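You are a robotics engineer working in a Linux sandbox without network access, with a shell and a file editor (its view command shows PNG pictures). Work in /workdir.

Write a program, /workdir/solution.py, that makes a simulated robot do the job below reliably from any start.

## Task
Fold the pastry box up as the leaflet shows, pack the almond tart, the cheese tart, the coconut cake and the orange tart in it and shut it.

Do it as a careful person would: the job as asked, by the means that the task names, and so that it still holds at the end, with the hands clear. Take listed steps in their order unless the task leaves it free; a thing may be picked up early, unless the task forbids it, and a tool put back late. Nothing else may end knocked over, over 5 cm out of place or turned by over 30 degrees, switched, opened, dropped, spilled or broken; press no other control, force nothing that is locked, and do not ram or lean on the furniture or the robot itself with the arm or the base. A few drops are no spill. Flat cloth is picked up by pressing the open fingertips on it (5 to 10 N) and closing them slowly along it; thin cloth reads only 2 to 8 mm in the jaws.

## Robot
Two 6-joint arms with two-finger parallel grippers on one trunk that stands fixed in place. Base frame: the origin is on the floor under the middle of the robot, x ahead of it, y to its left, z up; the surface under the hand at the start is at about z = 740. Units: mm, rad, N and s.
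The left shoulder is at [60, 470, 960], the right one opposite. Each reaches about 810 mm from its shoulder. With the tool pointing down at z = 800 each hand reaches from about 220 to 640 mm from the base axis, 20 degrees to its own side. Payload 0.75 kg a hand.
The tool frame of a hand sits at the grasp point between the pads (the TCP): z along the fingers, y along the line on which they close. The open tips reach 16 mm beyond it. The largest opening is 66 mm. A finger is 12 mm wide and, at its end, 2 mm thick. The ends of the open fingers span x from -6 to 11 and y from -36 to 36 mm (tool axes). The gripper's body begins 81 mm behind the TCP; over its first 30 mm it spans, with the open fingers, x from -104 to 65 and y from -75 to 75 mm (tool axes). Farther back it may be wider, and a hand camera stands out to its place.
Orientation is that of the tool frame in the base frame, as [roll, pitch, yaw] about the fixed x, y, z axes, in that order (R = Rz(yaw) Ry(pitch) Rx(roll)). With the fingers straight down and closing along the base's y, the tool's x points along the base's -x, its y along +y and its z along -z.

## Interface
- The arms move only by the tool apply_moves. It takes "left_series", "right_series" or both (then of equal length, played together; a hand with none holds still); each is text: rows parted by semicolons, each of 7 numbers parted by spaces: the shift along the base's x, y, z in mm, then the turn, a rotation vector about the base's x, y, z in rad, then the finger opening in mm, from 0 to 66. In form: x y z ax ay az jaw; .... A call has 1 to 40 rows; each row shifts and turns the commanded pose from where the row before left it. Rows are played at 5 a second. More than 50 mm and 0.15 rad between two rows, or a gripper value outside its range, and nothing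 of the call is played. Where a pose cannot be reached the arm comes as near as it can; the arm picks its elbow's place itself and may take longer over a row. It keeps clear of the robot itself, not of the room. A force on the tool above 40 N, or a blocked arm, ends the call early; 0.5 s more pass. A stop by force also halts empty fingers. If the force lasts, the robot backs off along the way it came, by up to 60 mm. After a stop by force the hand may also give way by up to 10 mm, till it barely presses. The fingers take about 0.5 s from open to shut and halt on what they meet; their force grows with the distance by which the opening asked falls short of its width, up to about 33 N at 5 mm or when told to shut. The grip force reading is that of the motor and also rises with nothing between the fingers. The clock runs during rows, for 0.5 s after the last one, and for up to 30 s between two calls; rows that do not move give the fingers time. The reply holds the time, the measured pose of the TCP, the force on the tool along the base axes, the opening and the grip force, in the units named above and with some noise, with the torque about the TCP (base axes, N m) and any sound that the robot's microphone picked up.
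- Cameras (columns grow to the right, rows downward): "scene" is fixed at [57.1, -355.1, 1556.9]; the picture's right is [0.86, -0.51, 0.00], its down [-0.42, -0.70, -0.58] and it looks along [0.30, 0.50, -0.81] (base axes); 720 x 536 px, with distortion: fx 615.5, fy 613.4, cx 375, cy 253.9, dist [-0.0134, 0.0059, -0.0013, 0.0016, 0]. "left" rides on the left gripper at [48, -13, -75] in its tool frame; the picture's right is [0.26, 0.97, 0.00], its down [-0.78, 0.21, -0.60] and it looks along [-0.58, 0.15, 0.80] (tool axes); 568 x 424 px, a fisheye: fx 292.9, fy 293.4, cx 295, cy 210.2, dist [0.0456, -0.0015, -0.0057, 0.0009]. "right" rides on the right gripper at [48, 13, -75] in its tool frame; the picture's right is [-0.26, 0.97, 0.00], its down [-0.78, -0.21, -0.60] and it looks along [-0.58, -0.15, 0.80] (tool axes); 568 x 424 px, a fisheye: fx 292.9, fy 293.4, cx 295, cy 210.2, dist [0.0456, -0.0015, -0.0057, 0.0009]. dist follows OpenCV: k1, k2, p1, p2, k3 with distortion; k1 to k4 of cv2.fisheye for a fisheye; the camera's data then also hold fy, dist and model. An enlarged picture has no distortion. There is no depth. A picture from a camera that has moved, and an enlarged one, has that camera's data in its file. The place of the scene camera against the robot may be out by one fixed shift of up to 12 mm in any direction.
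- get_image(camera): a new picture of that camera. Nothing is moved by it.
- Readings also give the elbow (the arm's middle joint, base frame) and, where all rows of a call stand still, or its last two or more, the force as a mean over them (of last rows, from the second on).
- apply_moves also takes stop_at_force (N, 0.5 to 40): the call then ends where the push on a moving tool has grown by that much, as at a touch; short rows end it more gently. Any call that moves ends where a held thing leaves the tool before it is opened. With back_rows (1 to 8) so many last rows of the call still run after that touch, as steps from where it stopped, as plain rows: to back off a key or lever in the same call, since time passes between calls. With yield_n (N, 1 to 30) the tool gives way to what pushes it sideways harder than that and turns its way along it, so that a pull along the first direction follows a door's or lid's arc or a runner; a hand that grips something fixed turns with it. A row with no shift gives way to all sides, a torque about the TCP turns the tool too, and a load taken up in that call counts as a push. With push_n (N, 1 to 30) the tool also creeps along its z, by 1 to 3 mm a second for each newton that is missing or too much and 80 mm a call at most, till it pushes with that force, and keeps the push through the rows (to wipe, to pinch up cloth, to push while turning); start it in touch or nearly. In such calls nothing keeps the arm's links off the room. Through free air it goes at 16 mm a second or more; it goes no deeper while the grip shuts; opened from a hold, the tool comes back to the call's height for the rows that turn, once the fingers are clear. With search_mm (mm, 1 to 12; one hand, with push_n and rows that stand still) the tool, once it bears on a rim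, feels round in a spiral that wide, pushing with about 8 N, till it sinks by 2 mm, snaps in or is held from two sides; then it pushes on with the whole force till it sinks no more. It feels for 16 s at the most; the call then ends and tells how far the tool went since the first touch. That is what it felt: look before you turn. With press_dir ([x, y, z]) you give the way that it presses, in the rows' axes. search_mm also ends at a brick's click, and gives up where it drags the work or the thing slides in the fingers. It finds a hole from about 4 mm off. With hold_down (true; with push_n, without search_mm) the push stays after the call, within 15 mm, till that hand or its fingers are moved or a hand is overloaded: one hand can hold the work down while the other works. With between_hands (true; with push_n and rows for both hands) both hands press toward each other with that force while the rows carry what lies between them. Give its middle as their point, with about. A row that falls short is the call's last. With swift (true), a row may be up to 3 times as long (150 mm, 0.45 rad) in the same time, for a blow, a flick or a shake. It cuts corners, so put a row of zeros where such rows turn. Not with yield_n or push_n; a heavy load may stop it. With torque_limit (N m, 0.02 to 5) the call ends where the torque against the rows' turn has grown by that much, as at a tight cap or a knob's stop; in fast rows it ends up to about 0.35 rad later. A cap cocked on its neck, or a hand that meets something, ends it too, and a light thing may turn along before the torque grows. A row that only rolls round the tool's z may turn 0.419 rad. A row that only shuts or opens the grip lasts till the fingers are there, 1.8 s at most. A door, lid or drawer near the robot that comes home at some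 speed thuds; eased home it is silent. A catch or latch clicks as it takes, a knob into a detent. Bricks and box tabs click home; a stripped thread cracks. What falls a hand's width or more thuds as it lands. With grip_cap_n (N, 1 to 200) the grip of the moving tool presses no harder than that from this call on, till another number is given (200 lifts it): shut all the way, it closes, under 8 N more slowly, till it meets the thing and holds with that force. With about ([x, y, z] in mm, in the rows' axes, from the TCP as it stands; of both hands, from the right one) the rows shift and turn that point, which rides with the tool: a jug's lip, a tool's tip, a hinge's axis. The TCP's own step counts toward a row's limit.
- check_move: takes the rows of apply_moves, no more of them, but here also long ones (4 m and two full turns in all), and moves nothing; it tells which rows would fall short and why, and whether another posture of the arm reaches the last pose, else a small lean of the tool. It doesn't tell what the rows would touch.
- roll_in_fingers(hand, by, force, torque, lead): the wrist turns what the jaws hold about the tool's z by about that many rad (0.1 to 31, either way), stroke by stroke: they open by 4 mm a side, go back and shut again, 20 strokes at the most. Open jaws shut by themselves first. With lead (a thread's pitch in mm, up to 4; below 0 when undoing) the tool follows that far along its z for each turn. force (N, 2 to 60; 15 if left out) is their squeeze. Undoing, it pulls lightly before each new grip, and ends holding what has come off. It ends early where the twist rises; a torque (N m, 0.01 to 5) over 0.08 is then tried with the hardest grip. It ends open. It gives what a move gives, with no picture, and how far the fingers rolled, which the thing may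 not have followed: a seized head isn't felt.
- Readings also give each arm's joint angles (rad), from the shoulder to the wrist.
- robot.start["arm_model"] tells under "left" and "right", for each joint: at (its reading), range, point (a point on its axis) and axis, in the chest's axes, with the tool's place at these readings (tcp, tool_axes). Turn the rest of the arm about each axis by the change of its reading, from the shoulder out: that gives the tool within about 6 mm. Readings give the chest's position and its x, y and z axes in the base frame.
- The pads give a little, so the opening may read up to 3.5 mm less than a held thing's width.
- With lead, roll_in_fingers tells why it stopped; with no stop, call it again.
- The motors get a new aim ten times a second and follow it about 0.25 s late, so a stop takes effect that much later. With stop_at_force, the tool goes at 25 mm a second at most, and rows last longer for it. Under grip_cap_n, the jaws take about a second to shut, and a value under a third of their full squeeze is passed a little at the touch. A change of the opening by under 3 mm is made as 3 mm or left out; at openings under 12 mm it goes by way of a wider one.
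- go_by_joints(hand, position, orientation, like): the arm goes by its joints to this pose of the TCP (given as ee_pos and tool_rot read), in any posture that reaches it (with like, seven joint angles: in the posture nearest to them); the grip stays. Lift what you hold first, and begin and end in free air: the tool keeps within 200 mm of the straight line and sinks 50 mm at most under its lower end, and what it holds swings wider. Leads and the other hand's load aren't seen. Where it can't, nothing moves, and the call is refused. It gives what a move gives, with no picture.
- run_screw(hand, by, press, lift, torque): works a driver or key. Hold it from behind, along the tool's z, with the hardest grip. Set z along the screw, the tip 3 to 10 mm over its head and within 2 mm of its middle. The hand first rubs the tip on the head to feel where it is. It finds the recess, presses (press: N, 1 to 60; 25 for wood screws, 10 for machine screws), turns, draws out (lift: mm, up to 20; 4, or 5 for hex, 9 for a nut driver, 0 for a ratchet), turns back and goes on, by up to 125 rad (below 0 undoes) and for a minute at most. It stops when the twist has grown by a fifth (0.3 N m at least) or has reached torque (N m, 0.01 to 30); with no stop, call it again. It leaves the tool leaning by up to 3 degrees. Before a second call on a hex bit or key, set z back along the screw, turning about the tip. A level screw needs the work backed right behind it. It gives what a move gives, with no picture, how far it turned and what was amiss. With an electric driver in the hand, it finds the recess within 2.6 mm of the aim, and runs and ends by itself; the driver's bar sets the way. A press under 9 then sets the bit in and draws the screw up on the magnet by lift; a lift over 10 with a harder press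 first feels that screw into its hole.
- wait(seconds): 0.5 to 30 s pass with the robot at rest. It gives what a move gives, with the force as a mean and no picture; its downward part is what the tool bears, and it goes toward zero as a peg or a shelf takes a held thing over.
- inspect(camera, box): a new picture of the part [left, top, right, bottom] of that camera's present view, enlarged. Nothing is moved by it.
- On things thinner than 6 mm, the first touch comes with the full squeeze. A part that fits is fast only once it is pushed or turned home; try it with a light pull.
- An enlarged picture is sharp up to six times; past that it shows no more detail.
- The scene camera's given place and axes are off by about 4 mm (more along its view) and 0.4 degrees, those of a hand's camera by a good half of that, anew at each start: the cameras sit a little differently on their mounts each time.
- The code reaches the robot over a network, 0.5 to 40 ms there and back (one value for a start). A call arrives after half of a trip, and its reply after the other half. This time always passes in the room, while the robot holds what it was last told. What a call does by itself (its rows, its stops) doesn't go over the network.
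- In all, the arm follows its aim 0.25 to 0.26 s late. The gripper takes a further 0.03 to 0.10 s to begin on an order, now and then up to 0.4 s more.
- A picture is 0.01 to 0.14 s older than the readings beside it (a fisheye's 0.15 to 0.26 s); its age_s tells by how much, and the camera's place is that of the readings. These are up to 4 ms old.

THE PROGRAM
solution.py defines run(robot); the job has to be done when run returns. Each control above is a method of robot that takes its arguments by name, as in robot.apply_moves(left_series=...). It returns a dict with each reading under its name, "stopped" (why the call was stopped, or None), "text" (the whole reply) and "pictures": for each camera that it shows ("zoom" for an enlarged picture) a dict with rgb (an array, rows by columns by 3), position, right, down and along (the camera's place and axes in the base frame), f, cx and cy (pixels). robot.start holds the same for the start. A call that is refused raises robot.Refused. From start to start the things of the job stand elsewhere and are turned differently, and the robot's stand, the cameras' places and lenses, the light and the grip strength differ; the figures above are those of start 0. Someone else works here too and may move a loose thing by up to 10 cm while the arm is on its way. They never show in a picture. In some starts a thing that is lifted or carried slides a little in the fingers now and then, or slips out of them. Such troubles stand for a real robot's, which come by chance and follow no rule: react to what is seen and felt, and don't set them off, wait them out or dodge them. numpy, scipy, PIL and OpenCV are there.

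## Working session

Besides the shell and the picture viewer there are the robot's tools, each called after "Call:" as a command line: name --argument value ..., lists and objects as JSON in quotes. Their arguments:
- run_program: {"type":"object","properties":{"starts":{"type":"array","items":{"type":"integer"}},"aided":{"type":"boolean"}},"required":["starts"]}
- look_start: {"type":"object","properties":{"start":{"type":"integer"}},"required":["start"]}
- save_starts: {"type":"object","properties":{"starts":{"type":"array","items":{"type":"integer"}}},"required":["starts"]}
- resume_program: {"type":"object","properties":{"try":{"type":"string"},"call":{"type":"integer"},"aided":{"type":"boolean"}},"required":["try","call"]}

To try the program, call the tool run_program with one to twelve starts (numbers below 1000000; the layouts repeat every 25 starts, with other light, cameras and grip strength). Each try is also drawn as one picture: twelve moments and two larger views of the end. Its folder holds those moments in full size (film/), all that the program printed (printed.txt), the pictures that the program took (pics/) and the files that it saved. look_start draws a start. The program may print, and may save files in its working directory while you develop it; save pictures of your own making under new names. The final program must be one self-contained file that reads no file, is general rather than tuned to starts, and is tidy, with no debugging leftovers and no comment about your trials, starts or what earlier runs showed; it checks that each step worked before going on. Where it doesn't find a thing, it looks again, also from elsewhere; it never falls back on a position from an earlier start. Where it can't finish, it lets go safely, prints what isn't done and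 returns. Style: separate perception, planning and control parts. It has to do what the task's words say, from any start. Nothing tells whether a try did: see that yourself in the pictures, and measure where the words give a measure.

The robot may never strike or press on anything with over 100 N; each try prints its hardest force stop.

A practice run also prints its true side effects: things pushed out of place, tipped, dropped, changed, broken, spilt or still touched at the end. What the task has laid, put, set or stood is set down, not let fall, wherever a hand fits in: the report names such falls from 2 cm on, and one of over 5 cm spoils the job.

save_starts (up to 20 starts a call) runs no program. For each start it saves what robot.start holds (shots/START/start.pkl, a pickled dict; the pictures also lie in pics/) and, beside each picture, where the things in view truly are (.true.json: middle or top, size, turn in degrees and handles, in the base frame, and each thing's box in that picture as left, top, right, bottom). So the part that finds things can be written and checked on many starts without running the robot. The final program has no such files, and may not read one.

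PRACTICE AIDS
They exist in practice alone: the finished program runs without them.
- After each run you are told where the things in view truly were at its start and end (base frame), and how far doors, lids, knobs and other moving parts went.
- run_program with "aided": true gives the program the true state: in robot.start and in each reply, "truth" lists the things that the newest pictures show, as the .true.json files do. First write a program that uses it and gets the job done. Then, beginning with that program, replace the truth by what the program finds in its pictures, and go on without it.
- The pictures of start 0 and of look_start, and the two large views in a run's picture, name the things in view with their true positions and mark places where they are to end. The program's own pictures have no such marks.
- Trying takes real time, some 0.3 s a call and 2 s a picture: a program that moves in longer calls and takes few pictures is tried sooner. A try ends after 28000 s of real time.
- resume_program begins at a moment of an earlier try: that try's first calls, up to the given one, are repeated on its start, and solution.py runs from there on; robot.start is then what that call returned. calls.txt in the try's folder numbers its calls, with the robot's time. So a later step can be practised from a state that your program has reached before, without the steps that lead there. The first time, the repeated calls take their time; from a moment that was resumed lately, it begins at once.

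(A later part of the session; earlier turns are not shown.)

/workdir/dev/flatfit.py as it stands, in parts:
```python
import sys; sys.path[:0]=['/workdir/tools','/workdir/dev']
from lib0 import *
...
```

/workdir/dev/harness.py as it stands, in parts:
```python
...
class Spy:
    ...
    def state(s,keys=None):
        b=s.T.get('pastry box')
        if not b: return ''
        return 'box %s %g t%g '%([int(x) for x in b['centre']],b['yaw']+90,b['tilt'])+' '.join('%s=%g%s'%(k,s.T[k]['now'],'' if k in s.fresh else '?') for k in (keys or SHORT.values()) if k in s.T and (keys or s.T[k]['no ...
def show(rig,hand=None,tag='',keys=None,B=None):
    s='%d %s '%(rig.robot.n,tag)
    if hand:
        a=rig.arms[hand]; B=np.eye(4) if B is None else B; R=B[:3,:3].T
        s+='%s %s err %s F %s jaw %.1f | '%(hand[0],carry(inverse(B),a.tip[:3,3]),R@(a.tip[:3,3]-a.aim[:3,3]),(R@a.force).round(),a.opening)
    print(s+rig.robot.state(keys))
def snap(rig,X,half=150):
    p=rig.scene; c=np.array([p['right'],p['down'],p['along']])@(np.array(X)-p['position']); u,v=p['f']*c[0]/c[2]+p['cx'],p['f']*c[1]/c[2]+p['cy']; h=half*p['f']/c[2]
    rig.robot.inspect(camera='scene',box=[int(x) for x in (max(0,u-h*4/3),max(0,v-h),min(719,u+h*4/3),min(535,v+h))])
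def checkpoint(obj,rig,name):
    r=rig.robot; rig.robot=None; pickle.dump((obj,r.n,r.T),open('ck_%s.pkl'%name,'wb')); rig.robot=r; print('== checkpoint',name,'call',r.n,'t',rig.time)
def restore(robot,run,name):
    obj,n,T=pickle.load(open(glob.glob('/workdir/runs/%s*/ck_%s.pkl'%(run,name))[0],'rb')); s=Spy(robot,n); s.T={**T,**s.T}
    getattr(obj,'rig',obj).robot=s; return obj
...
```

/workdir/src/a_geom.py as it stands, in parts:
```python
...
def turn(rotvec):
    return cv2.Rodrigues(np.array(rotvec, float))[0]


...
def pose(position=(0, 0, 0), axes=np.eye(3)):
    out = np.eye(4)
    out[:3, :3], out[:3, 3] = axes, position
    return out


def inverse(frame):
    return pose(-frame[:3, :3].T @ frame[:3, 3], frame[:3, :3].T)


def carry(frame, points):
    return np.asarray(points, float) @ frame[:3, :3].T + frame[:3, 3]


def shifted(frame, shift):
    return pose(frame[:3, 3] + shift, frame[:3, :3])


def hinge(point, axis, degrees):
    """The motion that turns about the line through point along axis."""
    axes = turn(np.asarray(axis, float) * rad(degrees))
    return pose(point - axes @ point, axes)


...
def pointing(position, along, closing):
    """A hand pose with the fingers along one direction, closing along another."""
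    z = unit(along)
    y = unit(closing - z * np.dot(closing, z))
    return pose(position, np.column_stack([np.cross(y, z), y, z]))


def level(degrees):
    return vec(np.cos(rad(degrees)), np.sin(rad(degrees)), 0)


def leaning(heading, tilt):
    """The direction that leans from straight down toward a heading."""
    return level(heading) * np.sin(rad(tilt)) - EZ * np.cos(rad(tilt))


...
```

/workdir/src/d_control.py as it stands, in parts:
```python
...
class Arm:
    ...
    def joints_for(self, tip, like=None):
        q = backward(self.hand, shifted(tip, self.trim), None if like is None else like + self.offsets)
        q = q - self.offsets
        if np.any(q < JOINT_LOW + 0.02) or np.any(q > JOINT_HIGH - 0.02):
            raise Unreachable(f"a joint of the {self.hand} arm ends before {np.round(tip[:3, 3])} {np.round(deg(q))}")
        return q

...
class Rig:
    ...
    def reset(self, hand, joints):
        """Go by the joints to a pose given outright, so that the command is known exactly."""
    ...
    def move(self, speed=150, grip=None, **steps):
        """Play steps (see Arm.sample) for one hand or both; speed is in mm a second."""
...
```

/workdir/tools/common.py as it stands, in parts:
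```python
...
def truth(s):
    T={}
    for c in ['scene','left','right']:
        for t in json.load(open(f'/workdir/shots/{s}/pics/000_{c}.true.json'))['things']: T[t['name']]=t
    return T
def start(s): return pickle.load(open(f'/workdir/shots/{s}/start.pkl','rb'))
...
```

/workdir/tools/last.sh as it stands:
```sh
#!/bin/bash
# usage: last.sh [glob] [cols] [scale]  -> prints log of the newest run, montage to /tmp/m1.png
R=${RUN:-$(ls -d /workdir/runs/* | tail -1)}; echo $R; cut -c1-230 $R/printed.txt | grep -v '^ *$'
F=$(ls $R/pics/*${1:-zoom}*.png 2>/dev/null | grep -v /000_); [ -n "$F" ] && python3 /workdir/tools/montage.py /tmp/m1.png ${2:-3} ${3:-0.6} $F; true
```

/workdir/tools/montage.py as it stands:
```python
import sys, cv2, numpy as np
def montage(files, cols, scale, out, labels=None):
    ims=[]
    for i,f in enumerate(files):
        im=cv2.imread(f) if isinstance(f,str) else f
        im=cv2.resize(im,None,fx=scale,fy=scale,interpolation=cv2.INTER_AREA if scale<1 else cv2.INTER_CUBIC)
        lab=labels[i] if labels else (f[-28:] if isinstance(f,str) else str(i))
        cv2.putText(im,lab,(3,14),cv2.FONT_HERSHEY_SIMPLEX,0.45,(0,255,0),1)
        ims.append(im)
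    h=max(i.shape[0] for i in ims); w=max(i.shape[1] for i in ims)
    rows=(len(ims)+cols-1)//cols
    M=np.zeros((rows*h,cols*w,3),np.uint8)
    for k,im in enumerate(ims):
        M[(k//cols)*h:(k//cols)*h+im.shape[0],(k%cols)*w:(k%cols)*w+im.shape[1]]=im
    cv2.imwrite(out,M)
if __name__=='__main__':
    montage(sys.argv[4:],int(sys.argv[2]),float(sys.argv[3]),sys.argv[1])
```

View /tmp/m1.png

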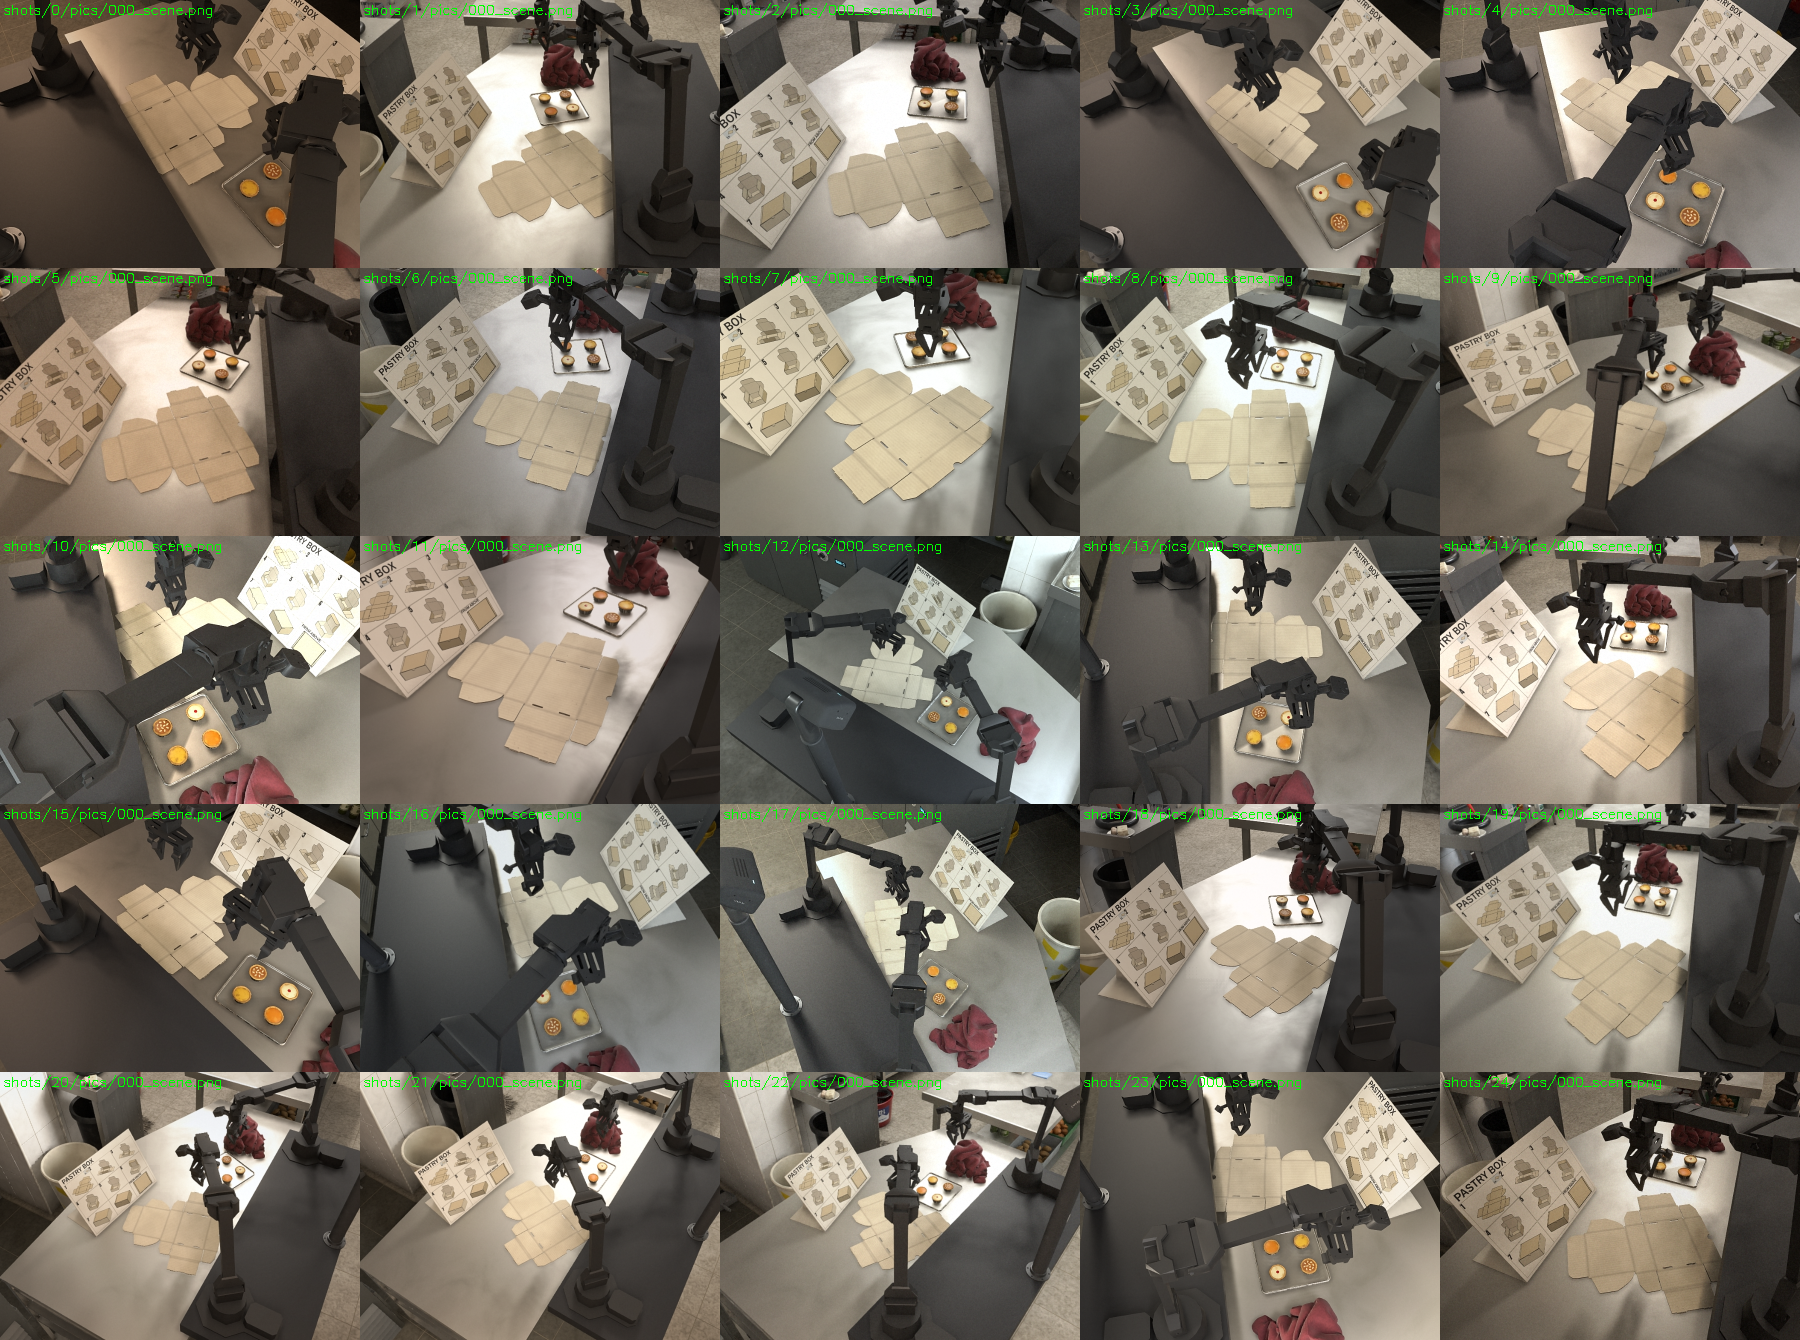

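```bash
cd /workdir; python3 -c "
import sys; sys.path.insert(0,'tools')
import common as C, json, numpy as np
for s in range(25):
    T=C.truth(s); b=T['pastry box']; t=T.get('small baking tray')
    c=np.array(b['centre'][:2])
    print(s,c,b['yaw']+90,'dR %.0f dL %.0f'%(np.linalg.norm(c-[60,-470]),np.linalg.norm(c-[60,470])),'tray',t and (t['centre'][:2],t['yaw']), [k for k in T if 'box' not in k and 'tart' not in k and 'cake' not in k and 'tray' not in k])
"
```

```text
0 [307. 180.] 0.0 dR 695 dL 381 tray None []
1 [311. 190.] 37.0 dR 706 dL 376 tray ([383.0, -146.0], 21.0) ['red staff t-shirt']
2 [382. 119.] 27.0 dR 671 dL 476 tray ([395.0, -235.0], -90.0) ['red staff t-shirt']
3 [356. 138.] 15.0 dR 676 dL 445 tray ([392.0, -254.0], -8.0) ['red staff t-shirt']
4 [392. 252.] 34.0 dR 795 dL 397 tray ([461.0, -132.0], 44.0) []
5 [391. 218.] 27.0 dR 763 dL 416 tray ([382.0, -128.0], -114.0) []
6 [324. 266.] 0.0 dR 782 dL 334 tray ([383.0, -106.0], -67.0) []
7 [371. 314.] -32.0 dR 843 dL 348 tray None []
8 [317. 289.] 18.0 dR 801 dL 314 tray ([333.0, -74.0], -88.0) []
9 [392. 125.] 28.0 dR 681 dL 479 tray ([532.0, -250.0], -99.0) ['red staff t-shirt']
10 [317. 126.] 20.0 dR 649 dL 429 tray ([305.0, -215.0], -78.0) ['red staff t-shirt']
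11 [394. 248.] 11.0 dR 792 dL 401 tray ([443.0, -124.0], -97.0) ['red staff t-shirt']
12 [370. 218.] 23.0 dR 755 dL 400 tray ([372.0, -116.0], -94.0) []
13 [298. 160.] -5.0 dR 673 dL 391 tray ([378.0, -228.0], -105.0) ['red staff t-shirt']
14 [307. 248.] -31.0 dR 759 dL 332 tray ([381.0, -147.0], -90.0) []
15 [331. 312.] -3.0 dR 828 dL 314 tray ([356.0, -70.0], -172.0) []
16 [320. 123.] 7.0 dR 647 dL 434 tray ([320.0, -244.0], 6.0) ['red staff t-shirt']
17 [325. 208.] -16.0 dR 728 dL 373 tray None []
18 [337. 141.] -26.0 dR 671 dL 430 tray ([402.0, -232.0], -156.0) ['red staff t-shirt']
19 [340. 333.] -27.0 dR 850 dL 312 tray None []
20 [355. 163.] 15.0 dR 698 dL 426 tray ([375.0, -245.0], 67.0) ['red staff t-shirt']
21 [354. 265.] -25.0 dR 792 dL 358 tray ([378.0, -142.0], 87.0) []
22 [344. 112.] -22.0 dR 648 dL 457 tray None []
23 [303.  73.] -10.0 dR 595 dL 465 tray ([392.0, -281.0], 92.0) ['red staff t-shirt']
24 [327. 240.] 31.0 dR 759 dL 352 tray None []
```

```bash
cd /workdir; cat > src/b_box.py <<'EOF'
# ---------------------------------------------------------------------------
# The box: rigid panels joined by creases. Its frame lies on the table under the
# middle of the floor, with x toward the lid and y to the left.
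# ---------------------------------------------------------------------------

TABLE, CARD = 740.0, 2.8
WALL_X, LID_X, TUCK_X, FRONT_EDGE, TUCK_EDGE = 66.4, 127.6, 256.6, -127.2, 310.5
EAR_Y, OUTER_Y, TOP_Y, INNER_Y, WING_Y = 90.0, 93.2, 154.3, 161.0, 82.0
EAR_EDGE, SIDE_EDGE, WING_EDGE = 152.3, 219.8, 134.0
SIGN = {"left": 1, "right": -1}


class Panel:
    """A panel's outline in the flat blank, and the crease that joins it to its parent."""

    def __init__(self, parent, pivot, axis, outline):
        self.parent, self.axis = parent, axis
        self.pivot = vec(*pivot, CARD / 2)
        flat = np.array(outline, float)
        x, y = flat.T
        self.outline = flat if np.sum(x * np.roll(y, -1) - y * np.roll(x, -1)) > 0 else flat[::-1]


def make_panels():
    def both(half):
        return half + [(x, -y) for x, y in half[::-1] if y]

    panels = {
        "floor": Panel(None, (0, 0), EZ, both([(WALL_X, OUTER_Y), (-WALL_X, OUTER_Y)])),
        "front": Panel("floor", (-WALL_X, 0), EY, both(
            [(-WALL_X, EAR_Y), (FRONT_EDGE, EAR_Y), (FRONT_EDGE, 10.5), (-120, 7.5), (-116.7, 0)])),
        "back": Panel("floor", (WALL_X, 0), -EY, both([(LID_X, EAR_Y), (WALL_X, EAR_Y)])),
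        "lid": Panel("back", (LID_X, 0), -EY, both([(TUCK_X, WING_Y), (LID_X, WING_Y)])),
        "tuck": Panel("lid", (TUCK_X, 0), -EY, both(
            [(TUCK_EDGE, 58), (308, 67.5), (301, 75), (291, 77.6), (TUCK_X, 77.6)])),
    }
    ear = np.array([(70, EAR_Y), (125.7, EAR_Y), (123.4, 127.4), (110, EAR_EDGE), (73.7, EAR_EDGE), (70, 149)])
    wing = np.array([(130.5, WING_Y), (250, WING_Y), (232.5, WING_EDGE), (186, WING_EDGE),
                     (157, 115), (143, 104), (134.5, 92.5)])
    for side, s in SIGN.items():
        for wall, end in (("front", -1), ("back", 1)):
            panels[f"{side} {wall} ear"] = Panel(wall, (0, s * EAR_Y), s * EX, ear * (end, s))
        panels[f"{side} wing"] = Panel("lid", (0, s * WING_Y), s * EX, wing * (1, s))
        parent = "floor"
        for part, y0, x0, y1, x1 in (("outer", OUTER_Y, 68.2, TOP_Y, 68.2), ("top", TOP_Y, 64, INNER_Y, 64),
                                     ("inner", INNER_Y, 64, SIDE_EDGE, 61.2)):
            outline = [(-x0, s * y0), (x0, s * y0), (x1, s * y1), (-x1, s * y1)]
            panels[f"{side} {part}"] = Panel(parent, (0, s * y0), s * EX, outline)
            parent = f"{side} {part}"
    return panels


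PANELS = make_panels()


class Box:
    """Where the box stands and how far each crease is folded, in degrees."""

    def __init__(self, x, y, heading, angles=None):
        self.x, self.y, self.heading = x, y, heading
        self.angles = {**dict.fromkeys(PANELS, 0.0), **(angles or {})}

    @property
    def frame(self):
        return pose((self.x, self.y, TABLE), turn(EZ * rad(self.heading)))

    def folded(self, angles):
        return Box(self.x, self.y, self.heading, {**self.angles, **angles})

    def panel_frames(self):
        """For each panel, the frame that takes its points in the flat blank to where they are."""
        frames = {None: self.frame}
        for name, panel in PANELS.items():
            frames[name] = frames[panel.parent] @ hinge(panel.pivot, panel.axis, self.angles[name])
        del frames[None]
        return frames
EOF
cat >> dev/harness.py <<'EOF'
LONG={'F':'front','B':'back','lid':'lid','tuck':'tuck','LF':'left front ear','RF':'right front ear','LB':'left back ear','RB':'right back ear','Lo':'left outer','Lt':'left top','Li':'left inner','Ro':'right outer','Rt':'right top','Ri':'right inner','Lw':'left wing','Rw':'right wing'}
def truebox(spy):
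    """Box from truth; pose refined by the hinge lines"""
    T=spy.T; b=T['pastry box']; ang={LONG[k]:T[k]['now'] for k in LONG if k in T}; x0=vec(*b['centre'][:2],b['yaw']+90)
    def f(x):
        fr=Box(*x,ang).panel_frames(); r=[(x-x0)*[1,1,1]*(1 if 'pastry box' in spy.fresh else .01)]
        for k in LONG:
            if k in spy.fresh:
                p=PANELS[LONG[k]]; d=carry(inverse(fr[p.parent]),T[k]['pivot'])-p.pivot; r.append(d if k in('F','B','lid','tuck') or k[1] in 'oti' else d-p.axis*(d@p.axis))
        return np.concatenate(r)
    return Box(*least_squares(f,x0,loss='cauchy').x,ang)
OFFS={3:([-0.53,0.11,0.01,1.07,0.64,-5.33],[1.48,1.15,-1.44,-4.2,0.43,3.17])}
def devrig(robot,start=3):
    rig=Rig(Spy(robot)); rig.scene={k:v for k,v in robot.start['pictures']['scene'].items() if k!='rgb'}
    for h,o in zip(HANDS,OFFS[start]): rig.arms[h].offsets=rad(o)
    return rig
EOF
cat > solution.py <<'EOF'
import sys; sys.path.insert(0,'/workdir/dev')
from harness import *
@guarded
def run(robot):
    rig=devrig(robot); L,R=rig.arms['left'],rig.arms['right']
    B=truebox(rig.robot).frame
    hold=lambda z: B@pointing([-10,-62,z],leaning(50,25),level(-40))
    rig.reset('right',R.joints_for(hold(150))); print(deg(R.goal))
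    def spat(x,y,z,tilt=12,jaw=66,lean=0):
        return B@pose([x,y,z],turn(EY*rad(lean)))@pointing([0,0,0],leaning(-90,tilt),EY)@pose([0,-jaw/2,0])
    rig.reset('left',L.joints_for(spat(210,140,120)))
    rig.move(right=[(hold(15),66)],left=[(spat(210,142,15),66)])
    rig.move(right=[hold(-7)],speed=30); show(rig,'right',B=B)
    B=truebox(rig.robot).frame
    snap(rig,carry(B,[150,0,0]),170)
    checkpoint(rig,rig,'a')
    K=['B','lid','Lw']
    def rep(tag): print(rig.robot.n,tag,carry(inverse(B)@L.tip,[0,L.opening/2,0]),L.opening,rig.robot.state(K))
    for cap in (4,6):
        print(cap)
        rig.move(left=[(spat(210,142,15),66),spat(210,139,-3)],speed=40); rep('down')
        rig.move(left=[0,0],grip=cap); rep('push'); j=L.opening; y=139-(66-j)/2; z=(66-j)/2*.2
        for h in (6,12,18,24,32,40):
            rig.move(left=[spat(210,y,z+h,jaw=j)],speed=100); rep('lift')
            if L.opening<10: break
        rig.move(left=[66,spat(210,160,60)]); rep('free')
        B=truebox(rig.robot).frame
    snap(rig,carry(B,[150,0,0]),170)
    checkpoint(rig,rig,'b')
EOF
```

```text
(no output)
```

Call:
run_program --starts '[3]' --aided true

```text
start 3: the program ran to its end; ended at 0 s after 1 calls; force stops 0; side effects: none; picture: runs/013_start3/film.png
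truly, at the start (base frame, mm): pastry box middle [356.0, 138.0, 741.0], turned -75.0 degrees; almond tart middle [341.0, -297.0, 755.0], turned 82.0 degrees; pastry box inside top [360.0, 139.0, 743.0], turned -75.0 degrees; cheese tart middle [430.0, -310.0, 755.0], turned 122.0 degrees; coconut cake middle [355.0, -198.0, 755.0], turned 162.0 degrees; orange tart middle [444.0, -211.0, 755.0], turned -158.0 degrees; small baking tray middle [392.0, -254.0, 745.0], turned -8.0 degrees; red staff t-shirt middle [438.0, -487.0, 784.0], its own corners (two of the hem, then the upper outer ends) [[429.0, -393.0, 744.0], [457.0, -497.0, 742.0], [308.0, -406.0, 752.0], [497.0, -417.0, 741.0]], the middle of its top edge [405.0, -598.0, 745.0], 12% lying open; pastry box right front ear middle [293.0, -3.0, 741.0], turned to -0.0 degrees (shut 90.0, open 0.0); pastry box front wall middle [262.0, 113.0, 741.0], turned to 0.0 degrees (shut 90.0, open 0.0); pastry box right outer wall middle [387.0, 18.0, 741.0], turned to 0.0 degrees (shut 90.0, open 0.0); pastry box right wall top middle [396.0, -15.0, 741.0], turned to 0.0 degrees (shut 90.0, open 0.0); pastry box right inner wall middle [404.0, -47.0, 741.0], turned to 0.0 degrees (shut 90.0, open 0.0); pastry box right back ear middle [479.0, 46.0, 741.0], turned to 0.0 degrees (shut 90.0, open 0.0); pastry box left front ear middle [233.0, 229.0, 741.0], turned to -0.0 degrees (shut 90.0, open 0.0); pastry box back wall middle [450.0, 162.0, 741.0], turned to -0.0 degrees (shut 90.0, open 0.0)
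truly, at the end (base frame, mm): pastry box middle [356.0, 138.0, 741.0], turned -75.0 degrees; almond tart middle [341.0, -297.0, 755.0], turned 82.0 degrees; pastry box inside top [360.0, 139.0, 743.0], turned -75.0 degrees; cheese tart middle [430.0, -310.0, 755.0], turned 122.0 degrees; coconut cake middle [355.0, -198.0, 755.0], turned 162.0 degrees; orange tart middle [444.0, -211.0, 755.0], turned -158.0 degrees; small baking tray middle [392.0, -254.0, 745.0], turned -8.0 degrees; red staff t-shirt middle [438.0, -487.0, 784.0], its own corners (two of the hem, then the upper outer ends) [[429.0, -393.0, 744.0], [457.0, -497.0, 742.0], [308.0, -406.0, 752.0], [497.0, -417.0, 741.0]], the middle of its top edge [405.0, -598.0, 745.0], 12% lying open; pastry box right front ear middle [293.0, -3.0, 741.0], turned to -0.0 degrees (shut 90.0, open 0.0); pastry box front wall middle [262.0, 113.0, 741.0], turned to 0.0 degrees (shut 90.0, open 0.0); pastry box right outer wall middle [387.0, 18.0, 741.0], turned to 0.0 degrees (shut 90.0, open 0.0); pastry box right wall top middle [396.0, -15.0, 741.0], turned to 0.0 degrees (shut 90.0, open 0.0); pastry box right inner wall middle [404.0, -47.0, 741.0], turned to 0.0 degrees (shut 90.0, open 0.0); pastry box right back ear middle [479.0, 46.0, 741.0], turned to 0.0 degrees (shut 90.0, open 0.0); pastry box left front ear middle [233.0, 229.0, 741.0], turned to -0.0 degrees (shut 90.0, open 0.0); pastry box back wall middle [450.0, 162.0, 741.0], turned to -0.0 degrees (shut 90.0, open 0.0)
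truly, parts that move: pastry box right front ear turns from 90 (shut) to 0 (open) degrees: -0 at the start, -0 to -0 on the way, -0 at the end; pastry box front wall turns from 90 (shut) to 0 (open) degrees: 0 at the start, 0 to 0 on the way, 0 at the end; pastry box right outer wall turns from 90 (shut) to 0 (open) degrees: 0 at the start, 0 to 0 on the way, 0 at the end; pastry box right wall top turns from 90 (shut) to 0 (open) degrees: 0 at the start, 0 to 0 on the way, 0 at the end; pastry box right inner wall turns from 90 (shut) to 0 (open) degrees: 0 at the start, 0 to 0 on the way, 0 at the end; pastry box right back ear turns from 90 (shut) to 0 (open) degrees: 0 at the start, 0 to 0 on the way, 0 at the end; pastry box left front ear turns from 90 (shut) to 0 (open) degrees: -0 at the start, -0 to -0 on the way, -0 at the end; pastry box back wall turns from 90 (shut) to 0 (open) degrees: -0 at the start, -0 to -0 on the way, -0 at the end
```

```bash
cd /workdir; tools/last.sh
```

```text
/workdir/runs/013_start3
Traceback (most recent call last):
  File "/workdir/dev/harness.py", line 45, in run
    try: f(robot)
         ~^^^^^^^
  File "solution.py", line 8, in run
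    rig.reset('right',R.joints_for(hold(150))); print(deg(R.goal))
    ~~~~~~~~~^^^^^^^^^^^^^^^^^^^^^^^^^^^^^^^^^
  File "/workdir/src/d_control.py", line 108, in reset
    self.take(self.robot.go_by_joints(
              ~~~~~~~~~~~~~~~~~~~~~~~^
  File "/workdir/dev/harness.py", line 16, in f
    r=getattr(s.r,name)(**kw); s.n+=1; s.note(r); s.last=r
Refused: it found no way there; nothing moved
```

```bash
cd /workdir; sed -i 's/level(-40)/level(140)/' solution.py
```

```text
(no output)
```

Call:
run_program --starts '[3]' --aided true

```text
start 3: the program ran to its end; ended at 0 s after 1 calls; force stops 0; side effects: none; picture: runs/014_start3/film.png
truly, at the start (base frame, mm): pastry box middle [356.0, 138.0, 741.0], turned -75.0 degrees; almond tart middle [341.0, -297.0, 755.0], turned 82.0 degrees; pastry box inside top [360.0, 139.0, 743.0], turned -75.0 degrees; cheese tart middle [430.0, -310.0, 755.0], turned 122.0 degrees; coconut cake middle [355.0, -198.0, 755.0], turned 162.0 degrees; orange tart middle [444.0, -211.0, 755.0], turned -158.0 degrees; small baking tray middle [392.0, -254.0, 745.0], turned -8.0 degrees; red staff t-shirt middle [438.0, -487.0, 784.0], its own corners (two of the hem, then the upper outer ends) [[429.0, -393.0, 744.0], [457.0, -497.0, 742.0], [308.0, -406.0, 752.0], [497.0, -417.0, 741.0]], the middle of its top edge [405.0, -598.0, 745.0], 12% lying open; pastry box right front ear middle [293.0, -3.0, 741.0], turned to -0.0 degrees (shut 90.0, open 0.0); pastry box front wall middle [262.0, 113.0, 741.0], turned to 0.0 degrees (shut 90.0, open 0.0); pastry box right outer wall middle [387.0, 18.0, 741.0], turned to 0.0 degrees (shut 90.0, open 0.0); pastry box right wall top middle [396.0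, -15.0, 741.0], turned to 0.0 degrees (shut 90.0, open 0.0); pastry box right inner wall middle [404.0, -47.0, 741.0], turned to 0.0 degrees (shut 90.0, open 0.0); pastry box right back ear middle [479.0, 46.0, 741.0], turned to 0.0 degrees (shut 90.0, open 0.0); pastry box left front ear middle [233.0, 229.0, 741.0], turned to -0.0 degrees (shut 90.0, open 0.0); pastry box back wall middle [450.0, 162.0, 741.0], turned to -0.0 degrees (shut 90.0, open 0.0)
truly, at the end (base frame, mm): pastry box middle [356.0, 138.0, 741.0], turned -75.0 degrees; almond tart middle [341.0, -297.0, 755.0], turned 82.0 degrees; pastry box inside top [360.0, 139.0, 743.0], turned -75.0 degrees; cheese tart middle [430.0, -310.0, 755.0], turned 122.0 degrees; coconut cake middle [355.0, -198.0, 755.0], turned 162.0 degrees; orange tart middle [444.0, -211.0, 755.0], turned -158.0 degrees; small baking tray middle [392.0, -254.0, 745.0], turned -8.0 degrees; red staff t-shirt middle [438.0, -487.0, 784.0], its own corners (two of the hem, then the upper outer ends) [[429.0, -393.0, 744.0], [457.0, -497.0, 742.0], [308.0, -406.0, 752.0], [497.0, -417.0, 741.0]], the middle of its top edge [405.0, -598.0, 745.0], 12% lying open; pastry box right front ear middle [293.0, -3.0, 741.0], turned to -0.0 degrees (shut 90.0, open 0.0); pastry box front wall middle [262.0, 113.0, 741.0], turned to 0.0 degrees (shut 90.0, open 0.0); pastry box right outer wall middle [387.0, 18.0, 741.0], turned to 0.0 degrees (shut 90.0, open 0.0); pastry box right wall top middle [396.0, -15.0, 741.0], turned to 0.0 degrees (shut 90.0, open 0.0); pastry box right inner wall middle [404.0, -47.0, 741.0], turned to 0.0 degrees (shut 90.0, open 0.0); pastry box right back ear middle [479.0, 46.0, 741.0], turned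 to 0.0 degrees (shut 90.0, open 0.0); pastry box left front ear middle [233.0, 229.0, 741.0], turned to -0.0 degrees (shut 90.0, open 0.0); pastry box back wall middle [450.0, 162.0, 741.0], turned to -0.0 degrees (shut 90.0, open 0.0)
truly, parts that move: pastry box right front ear turns from 90 (shut) to 0 (open) degrees: -0 at the start, -0 to -0 on the way, -0 at the end; pastry box front wall turns from 90 (shut) to 0 (open) degrees: 0 at the start, 0 to 0 on the way, 0 at the end; pastry box right outer wall turns from 90 (shut) to 0 (open) degrees: 0 at the start, 0 to 0 on the way, 0 at the end; pastry box right wall top turns from 90 (shut) to 0 (open) degrees: 0 at the start, 0 to 0 on the way, 0 at the end; pastry box right inner wall turns from 90 (shut) to 0 (open) degrees: 0 at the start, 0 to 0 on the way, 0 at the end; pastry box right back ear turns from 90 (shut) to 0 (open) degrees: 0 at the start, 0 to 0 on the way, 0 at the end; pastry box left front ear turns from 90 (shut) to 0 (open) degrees: -0 at the start, -0 to -0 on the way, -0 at the end; pastry box back wall turns from 90 (shut) to 0 (open) degrees: -0 at the start, -0 to -0 on the way, -0 at the end
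```

```bash
cd /workdir; tools/last.sh
```

```text
/workdir/runs/014_start3
Traceback (most recent call last):
  File "/workdir/dev/harness.py", line 45, in run
    try: f(robot)
         ~^^^^^^^
  File "solution.py", line 8, in run
    rig.reset('right',R.joints_for(hold(150))); print(deg(R.goal))
    ~~~~~~~~~^^^^^^^^^^^^^^^^^^^^^^^^^^^^^^^^^
  File "/workdir/src/d_control.py", line 108, in reset
    self.take(self.robot.go_by_joints(
              ~~~~~~~~~~~~~~~~~~~~~~~^
  File "/workdir/dev/harness.py", line 16, in f
    r=getattr(s.r,name)(**kw); s.n+=1; s.note(r); s.last=r
Refused: it found no way there; nothing moved
```

```bash
cd /workdir; python3 - <<'EOF'
s=open('solution.py').read()
a="    rig.reset('right',R.joints_for(hold(150))); print(deg(R.goal))\n"
b="    rig.reset('left',L.joints_for(spat(210,140,120)))\n"
s=s.replace(a,'').replace(b,b+a)
open('solution.py','w').write(s)
EOF
```

```text
(no output)
```

Call:
run_program --starts '[3]' --aided true

```text
start 3: the program ran to its end; ended at 27 s after 14 calls; force stops 0; side effects: pastry box is still touched; picture: runs/015_start3/film.png
truly, at the start (base frame, mm): pastry box middle [356.0, 138.0, 741.0], turned -75.0 degrees; almond tart middle [341.0, -297.0, 755.0], turned 82.0 degrees; pastry box inside top [360.0, 139.0, 743.0], turned -75.0 degrees; cheese tart middle [430.0, -310.0, 755.0], turned 122.0 degrees; coconut cake middle [355.0, -198.0, 755.0], turned 162.0 degrees; orange tart middle [444.0, -211.0, 755.0], turned -158.0 degrees; small baking tray middle [392.0, -254.0, 745.0], turned -8.0 degrees; red staff t-shirt middle [438.0, -487.0, 784.0], its own corners (two of the hem, then the upper outer ends) [[429.0, -393.0, 744.0], [457.0, -497.0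, 742.0], [308.0, -406.0, 752.0], [497.0, -417.0, 741.0]], the middle of its top edge [405.0, -598.0, 745.0], 12% lying open; pastry box right front ear middle [293.0, -3.0, 741.0], turned to -0.0 degrees (shut 90.0, open 0.0); pastry box front wall middle [262.0, 113.0, 741.0], turned to 0.0 degrees (shut 90.0, open 0.0); pastry box right outer wall middle [387.0, 18.0, 741.0], turned to 0.0 degrees (shut 90.0, open 0.0); pastry box right wall top middle [396.0, -15.0, 741.0], turned to 0.0 degrees (shut 90.0, open 0.0); pastry box right inner wall middle [404.0, -47.0, 741.0], turned to 0.0 degrees (shut 90.0, open 0.0); pastry box right back ear middle [479.0, 46.0, 741.0], turned to 0.0 degrees (shut 90.0, open 0.0); pastry box left front ear middle [233.0, 229.0, 741.0], turned to -0.0 degrees (shut 90.0, open 0.0); pastry box back wall middle [450.0, 162.0, 741.0], turned to -0.0 degrees (shut 90.0, open 0.0)
truly, at the end (base frame, mm): pastry box middle [374.0, 142.0, 741.0], turned -85.0 degrees; almond tart middle [341.0, -297.0, 755.0], turned 82.0 degrees; pastry box inside top [378.0, 143.0, 743.0], turned -85.0 degrees; cheese tart middle [430.0, -310.0, 755.0], turned 122.0 degrees; coconut cake middle [355.0, -198.0, 755.0], turned 162.0 degrees; orange tart middle [444.0, -211.0, 755.0], turned -158.0 degrees; pastry box right outer wall middle [385.0, 19.0, 742.0], turned to 0.0 degrees (shut 90.0, open 0.0); pastry box left lid wing middle [558.0, 263.0, 742.0], turned to 1.0 degrees (shut 90.0, open 0.0); pastry box right wall top middle [388.0, -15.0, 742.0], turned to -0.0 degrees (shut 90.0, open 0.0); pastry box right front ear middle [289.0, 15.0, 742.0], turned to 0.0 degrees (shut 90.0, open 0.0); pastry box front wall middle [278.0, 134.0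, 742.0], turned to 0.0 degrees (shut 90.0, open 0.0); pastry box right back ear middle [480.0, 31.0, 742.0], turned to 0.0 degrees (shut 90.0, open 0.0); pastry box right inner wall middle [390.0, -48.0, 742.0], turned to -0.0 degrees (shut 90.0, open 0.0); pastry box back wall middle [471.0, 151.0, 741.0], turned to 0.0 degrees (shut 90.0, open 0.0); pastry box left back ear middle [459.0, 270.0, 742.0], turned to 0.0 degrees (shut 90.0, open 0.0); pastry box lid middle [566.0, 159.0, 741.0], turned to -0.0 degrees (shut 90.0, open 0.0)
truly, parts that move: pastry box right front ear turns from 90 (shut) to 0 (open) degrees: -0 at the start, -0 to -0 on the way, 0 at the end; pastry box front wall turns from 90 (shut) to 0 (open) degrees: 0 at the start, 0 to 0 on the way, 0 at the end; pastry box right outer wall turns from 90 (shut) to 0 (open) degrees: 0 at the start, 0 to 0 on the way, 0 at the end; pastry box right wall top turns from 90 (shut) to 0 (open) degrees: 0 at the start, 0 to 0 on the way, -0 at the end; pastry box right inner wall turns from 90 (shut) to 0 (open) degrees: 0 at the start, 0 to 0 on the way, -0 at the end; pastry box right back ear turns from 90 (shut) to 0 (open) degrees: 0 at the start, 0 to 0 on the way, 0 at the end; pastry box left front ear turns from 90 (shut) to 0 (open) degrees: -0 at the start, -0 to -0 on the way, -0 at the end; pastry box back wall turns from 90 (shut) to 0 (open) degrees: -0 at the start, -0 to -0 on the way, 0 at the end
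```

```bash
cd /workdir; tools/last.sh
```

```text
/workdir/runs/015_start3
[59.  39.5 62.7  6.4 52.7 -8.2]
4  r [ -6.8 -57.8   3.1] err [ 3.2  4.2 10.1] F [-10. -10.  12.] jaw 66.0 | box [359, 143, 741] 14 t0 
== checkpoint a call 5 t 6.1
4
6 down [212.1 139.   -0.4] 66.0 box [359, 143, 741] 14 t0 B=-0? lid=-0 Lw=0
7 push [211.  105.4   4.2] 0.0 box [367, 143, 741] 10 t0 B=-0 lid=-0 Lw=0.4
8 lift [211.8 106.1  14.1] 0.0 box [367, 143, 741] 10 t0 B=-0 lid=-0 Lw=0.4
9 free [208.5 159.4  58.8] 65.5 box [367, 143, 741] 10 t0 B=-0 lid=-0 Lw=0.4
6
10 down [210.5 139.   -0.6] 65.8 box [367, 143, 741] 10 t0 B=-0? lid=-0 Lw=0.4
11 push [210.6 104.5   4.3] 0.0 box [374, 142, 741] 5 t0 B=0 lid=-0 Lw=1
12 lift [211.4 104.5  14.1] 0.0 box [374, 142, 741] 5 t0 B=0 lid=-0 Lw=1
13 free [212.3 159.8  59.7] 66.0 box [374, 142, 741] 5 t0 B=0 lid=-0 Lw=1
== checkpoint b call 14 t 27.0
```

```bash
cd /workdir; cat > solution.py <<'EOF'
import sys; sys.path.insert(0,'/workdir/dev')
from harness import *
@guarded
def run(robot):
    rig=restore(robot,'015','a'); L,R=rig.arms['left'],rig.arms['right']
    B=truebox(rig.robot).frame
    data=[]
    def log(h):
        a=rig.arms[h]; r=rig.robot.last; data.append((h,a.goal.copy(),a.command.copy(),a.read.copy(),a.read_tip.copy(),a.force.copy(),np.array(r[h+'_ft_torque'])))
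    H=R.aim
    for d in ([0,0,-3],[-2,-4,-3],[-3,-6,-6],[-4,-9,-9]):
        rig.move(right=[shifted(H,d),66,66],speed=30); show(rig,'right',B=B); log('right')
    def spat(p,head,back,z,tilt=12,jaw=66,lean=0):
        return B@pointing(vec(*p,z)-level(head)*back,leaning(head,tilt),-level(head))@pose([0,-jaw/2,0])
    K=['B','lid','Lw']
    def rep(tag): print(rig.robot.n,tag,carry(inverse(B)@L.tip,[0,L.opening/2,0]),L.opening,rig.robot.last['left_finger_force'],rig.robot.state(K))
    for cap,p,head in ((1,(210,134),-90),(2,(241,108),-155),(4,(241,108),-155)):
        print(cap); B=truebox(rig.robot).frame
        rig.move(left=[(spat(p,head,8,25),66),spat(p,head,4,-3)],speed=80); rep('down')
        rig.move(left=[40,40],grip=cap); rep('push'); j=L.opening; y=4-(66-j)/2; z=(66-j)/2*.2
        for h in (6,12,18,24,32,40):
            rig.move(left=[spat(p,head,y,z+h,jaw=j)],speed=100); rep('lift')
            if L.opening<42: break
        rig.move(left=[66,spat(p,head,30,60)],grip=200); rep('free')
    snap(rig,carry(B,[150,0,0]),170)
    checkpoint(rig,rig,'b')
    P=B@pointing([0,180,20],leaning(-60,10),level(30))
    rig.move(left=[(shifted(P,[0,0,40]),0),P])
    for d in ([0,0,-20],[0,0,-24],[0,0,-28],[4,0,-28],[-4,0,-28],[0,4,-28],[0,-4,-28],[0,0,-24],[0,0,-20],[0,0,0]):
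        rig.move(left=[shifted(P,d),0,0],speed=30); show(rig,'left'); log('left')
    pickle.dump(data,open('force.pkl','wb'))
EOF
```

```text
(no output)
```

Call:
resume_program --try "015_start3" --call 5 --aided true

```text
start 3: the program ran to its end; ended at 42 s after 20 calls; force stops 1, the hardest at 46 N; side effects: pastry box is still touched; pastry box left inner is still touched; picture: runs/016_start3/film.png
truly, at the start (base frame, mm): pastry box middle [356.0, 138.0, 741.0], turned -75.0 degrees; almond tart middle [341.0, -297.0, 755.0], turned 82.0 degrees; pastry box inside top [360.0, 139.0, 743.0], turned -75.0 degrees; cheese tart middle [430.0, -310.0, 755.0], turned 122.0 degrees; coconut cake middle [355.0, -198.0, 755.0], turned 162.0 degrees; orange tart middle [444.0, -211.0, 755.0], turned -158.0 degrees; small baking tray middle [392.0, -254.0, 745.0], turned -8.0 degrees; red staff t-shirt middle [438.0, -487.0, 784.0], its own corners (two of the hem, then the upper outer ends) [[429.0, -393.0, 744.0], [457.0, -497.0, 742.0], [308.0, -406.0, 752.0], [497.0, -417.0, 741.0]], the middle of its top edge [405.0, -598.0, 745.0], 12% lying open; pastry box right front ear middle [293.0, -3.0, 741.0], turned to -0.0 degrees (shut 90.0, open 0.0); pastry box front wall middle [262.0, 113.0, 741.0], turned to 0.0 degrees (shut 90.0, open 0.0); pastry box right outer wall middle [387.0, 18.0, 741.0], turned to 0.0 degrees (shut 90.0, open 0.0); pastry box right wall top middle [396.0, -15.0, 741.0], turned to 0.0 degrees (shut 90.0, open 0.0); pastry box right inner wall middle [404.0, -47.0, 741.0], turned to 0.0 degrees (shut 90.0, open 0.0); pastry box right back ear middle [479.0, 46.0, 741.0], turned to 0.0 degrees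 (shut 90.0, open 0.0); pastry box left front ear middle [233.0, 229.0, 741.0], turned to -0.0 degrees (shut 90.0, open 0.0); pastry box back wall middle [450.0, 162.0, 741.0], turned to -0.0 degrees (shut 90.0, open 0.0)
truly, at the end (base frame, mm): pastry box middle [357.0, 139.0, 742.0], turned -76.0 degrees; almond tart middle [341.0, -297.0, 755.0], turned 82.0 degrees; pastry box inside top [361.0, 140.0, 743.0], turned -76.0 degrees; cheese tart middle [430.0, -310.0, 755.0], turned 122.0 degrees; coconut cake middle [355.0, -198.0, 755.0], turned 162.0 degrees; orange tart middle [444.0, -211.0, 755.0], turned -158.0 degrees; pastry box left inner wall middle [310.0, 324.0, 741.0], turned to 0.1 degrees (shut 90.0, open 0.0); pastry box left wall top middle [318.0, 292.0, 742.0], turned to -0.1 degrees (shut 90.0, open 0.0); pastry box left outer wall middle [327.0, 259.0, 742.0], turned to 0.0 degrees (shut 90.0, open 0.0); pastry box right outer wall middle [387.0, 18.0, 742.0], turned to 0.0 degrees (shut 90.0, open 0.0); pastry box right wall top middle [396.0, -14.0, 742.0], turned to -0.0 degrees (shut 90.0, open 0.0); pastry box right front ear middle [293.0, -1.0, 742.0], turned to 0.0 degrees (shut 90.0, open 0.0); pastry box front wall middle [263.0, 115.0, 742.0], turned to 0.0 degrees (shut 90.0, open 0.0); pastry box left back ear middle [420.0, 278.0, 742.0], turned to 0.0 degrees (shut 90.0, open 0.0); pastry box left front ear middle [235.0, 231.0, 742.0], turned to 0.0 degrees (shut 90.0, open 0.0); pastry box right inner wall middle [404.0, -47.0, 742.0], turned to -0.0 degrees (shut 90.0, open 0.0)
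truly, parts that move: pastry box right front ear turns from 90 (shut) to 0 (open) degrees: -0 at the start, -0 to -0 on the way, 0 at the end; pastry box front wall turns from 90 (shut) to 0 (open) degrees: 0 at the start, 0 to 0 on the way, 0 at the end; pastry box right outer wall turns from 90 (shut) to 0 (open) degrees: 0 at the start, 0 to 0 on the way, 0 at the end; pastry box right wall top turns from 90 (shut) to 0 (open) degrees: 0 at the start, 0 to 0 on the way, -0 at the end; pastry box right inner wall turns from 90 (shut) to 0 (open) degrees: 0 at the start, 0 to 0 on the way, -0 at the end; pastry box right back ear turns from 90 (shut) to 0 (open) degrees: 0 at the start, 0 to 0 on the way, 0 at the end; pastry box left front ear turns from 90 (shut) to 0 (open) degrees: -0 at the start, -0 to -0 on the way, 0 at the end; pastry box back wall turns from 90 (shut) to 0 (open) degrees: -0 at the start, -0 to 2 on the way, -0 at the end
```

```bash
cd /workdir; tools/last.sh
```

```text
/workdir/runs/016_start3
6  r [-10.3 -61.7   3. ] err [ 4.1  5.1 13. ] F [-11. -11.  14.] jaw 66.0 | box [360, 144, 741] 14 t0 
7  r [-13.7 -65.4   3.2] err [ 3.6  4.8 13.2] F [13. 13. -2.] jaw 66.0 | box [358, 141, 741] 15 t0 
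8  r [-14.  -65.6   3.3] err [ 4.8  6.3 16.3] F [12. 12. -0.] jaw 65.8 | box [358, 141, 741] 15 t0 
9  r [-14.6 -66.9   3.3] err [ 5.9  7.7 19.3] F [10. 10.  1.] jaw 66.0 | box [357, 140, 741] 15 t0 
1
10 down [210.7 138.4  -0.6] 66.0 0.0 box [357, 140, 741] 15 t0 B=0? lid=0 Lw=0
11 push [214.8 126.5   1.5] 40.4 0.2 box [360, 139, 741] 13 t0 B=-0 lid=0 Lw=0.3
12 lift [213.1 125.2  11.7] 40.4 0.2 box [360, 139, 741] 13 t0 B=-0 lid=0 Lw=0.3
13 free [211.2 163.4  59.6] 66.0 0.0 box [360, 139, 741] 13 t0 B=-0 lid=0 Lw=0.3
2
14 down [245.2 111.6  -0.7] 65.4 0.1 box [360, 139, 742] 13 t0 B=-0? lid=0 Lw=0.3
15 push [238.4 111.1  -0.9] 40.5 1.0 box [359, 139, 741] 13 t0 B=-0 lid=-0 Lw=0.3
16 lift [237.1 112.3   7.9] 40.6 1.2 box [359, 139, 742] 13 t0 B=2 lid=1.3 Lw=0.7
17 free [269.8 121.7  61.7] 65.5 0.1 box [358, 139, 741] 14 t0 B=-0 lid=0 Lw=0.7
4
18 down [242.9 110.8  -0.9] 65.1 0.1 box [358, 139, 742] 14 t0 B=-0? lid=0 Lw=0.7
19 push [238.4 111.6  -0.5] 41.7 1.7 box [358, 138, 741] 14 t0 B=-0? lid=0 Lw=0.7
20 lift [236.1 114.1   7.3] 39.4 1.0 box [356, 138, 741] 14 t0 B=1.8 lid=1.2 Lw=0.8
21 free [267.5 122.9  60.7] 66.0 0.0 box [356, 138, 741] 14 t0 B=-0 lid=0 Lw=0.8
== checkpoint b call 22 t 35.6
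24  l [316.2 313.1 743.2] err [ 0.1 -0.5  3.2] F [-5.  2. 26.] jaw 0.0 | box [356, 138, 741] 14 t0 Lt=-0.1 Li=0.1 Lw=0.8?
  call 25 NOTE stopped in row 3 (left hand): the force on the tool passed its limit at 46 N (the readings are from after the stop); the commanded pose is now the measured one ['stops so far: 1, the hardest at 46 N', 'stopped in ro
Traceback (most recent call last):
  File "/workdir/dev/harness.py", line 45, in run
    try: f(robot)
         ~^^^^^^^
  File "solution.py", line 30, in run
    rig.move(left=[shifted(P,d),0,0],speed=30); show(rig,'left'); log('left')
    ~~~~~~~~^^^^^^^^^^^^^^^^^^^^^^^^^^^^^^^^^^
  File "/workdir/src/d_control.py", line 125, in move
    raise Failed(f"a move ended early: {reply['stopped']}")
harness.Failed: a move ended early: stopped in row 3 (left hand): the force on the tool passed its limit at 46 N (the readings are from after the stop); the commanded pose is now the measured one
```

```bash
cd /workdir; cat >> dev/harness.py <<'EOF'
_move=Rig.move
def _logged(self,*a,**k):
    try: return _move(self,*a,**k)
    finally:
        r=getattr(self.robot,'last',None)
        if r and 'left_ft_torque' in r and not r['stopped'] and '/runs/' in os.getcwd():
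            with open('moves.pkl','ab') as f: pickle.dump((self.robot.n,{h:(a.goal,a.command,a.read,a.read_tip,a.force,np.array(r[h+'_ft_torque']),a.direction) for h,a in self.arms.items()}),f)
Rig.move=_logged
EOF
cat > /tmp/k.py <<'EOF'
import sys; sys.path[:0]=['/workdir/dev']
from harness import *
log=[l for l in pickle.load(open('/workdir/runs/004_start3/log.pkl','rb'))]
print(len(log)); l=log[5]; print(l[0],l[1],l[2],list(l[3].keys()))
EOF
python3 /tmp/k.py
```

```text
75
6 go {'left': [array([380., 120., 880.]), array([[-0.,  1.,  0.],
       [ 1.,  0.,  0.],
       [ 0.,  0., -1.]]), 66], 'right': [array([ 330., -420., 1050.]), array([[-1., -0., -0.],
       [-0.,  1., -0.],
       [ 0., -0., -1.]]), 66]} ['stopped', 'time', 'left_ee_pos', 'left_tool_rot', 'left_contact_force', 'left_mean force', 'left_ft_torque', 'left_opening', 'left_finger_force', 'left_joint angles', 'left_elbow', 'right_ee_pos', 'right_tool_rot', 'right_contact_force', 'right_mean force', 'right_ft_torque', 'right_opening', 'right_finger_force', 'right_joint angles', 'right_elbow', "left joints allow a turn about the tool's z of", 'chest position', 'chest axes', 'truth']
```

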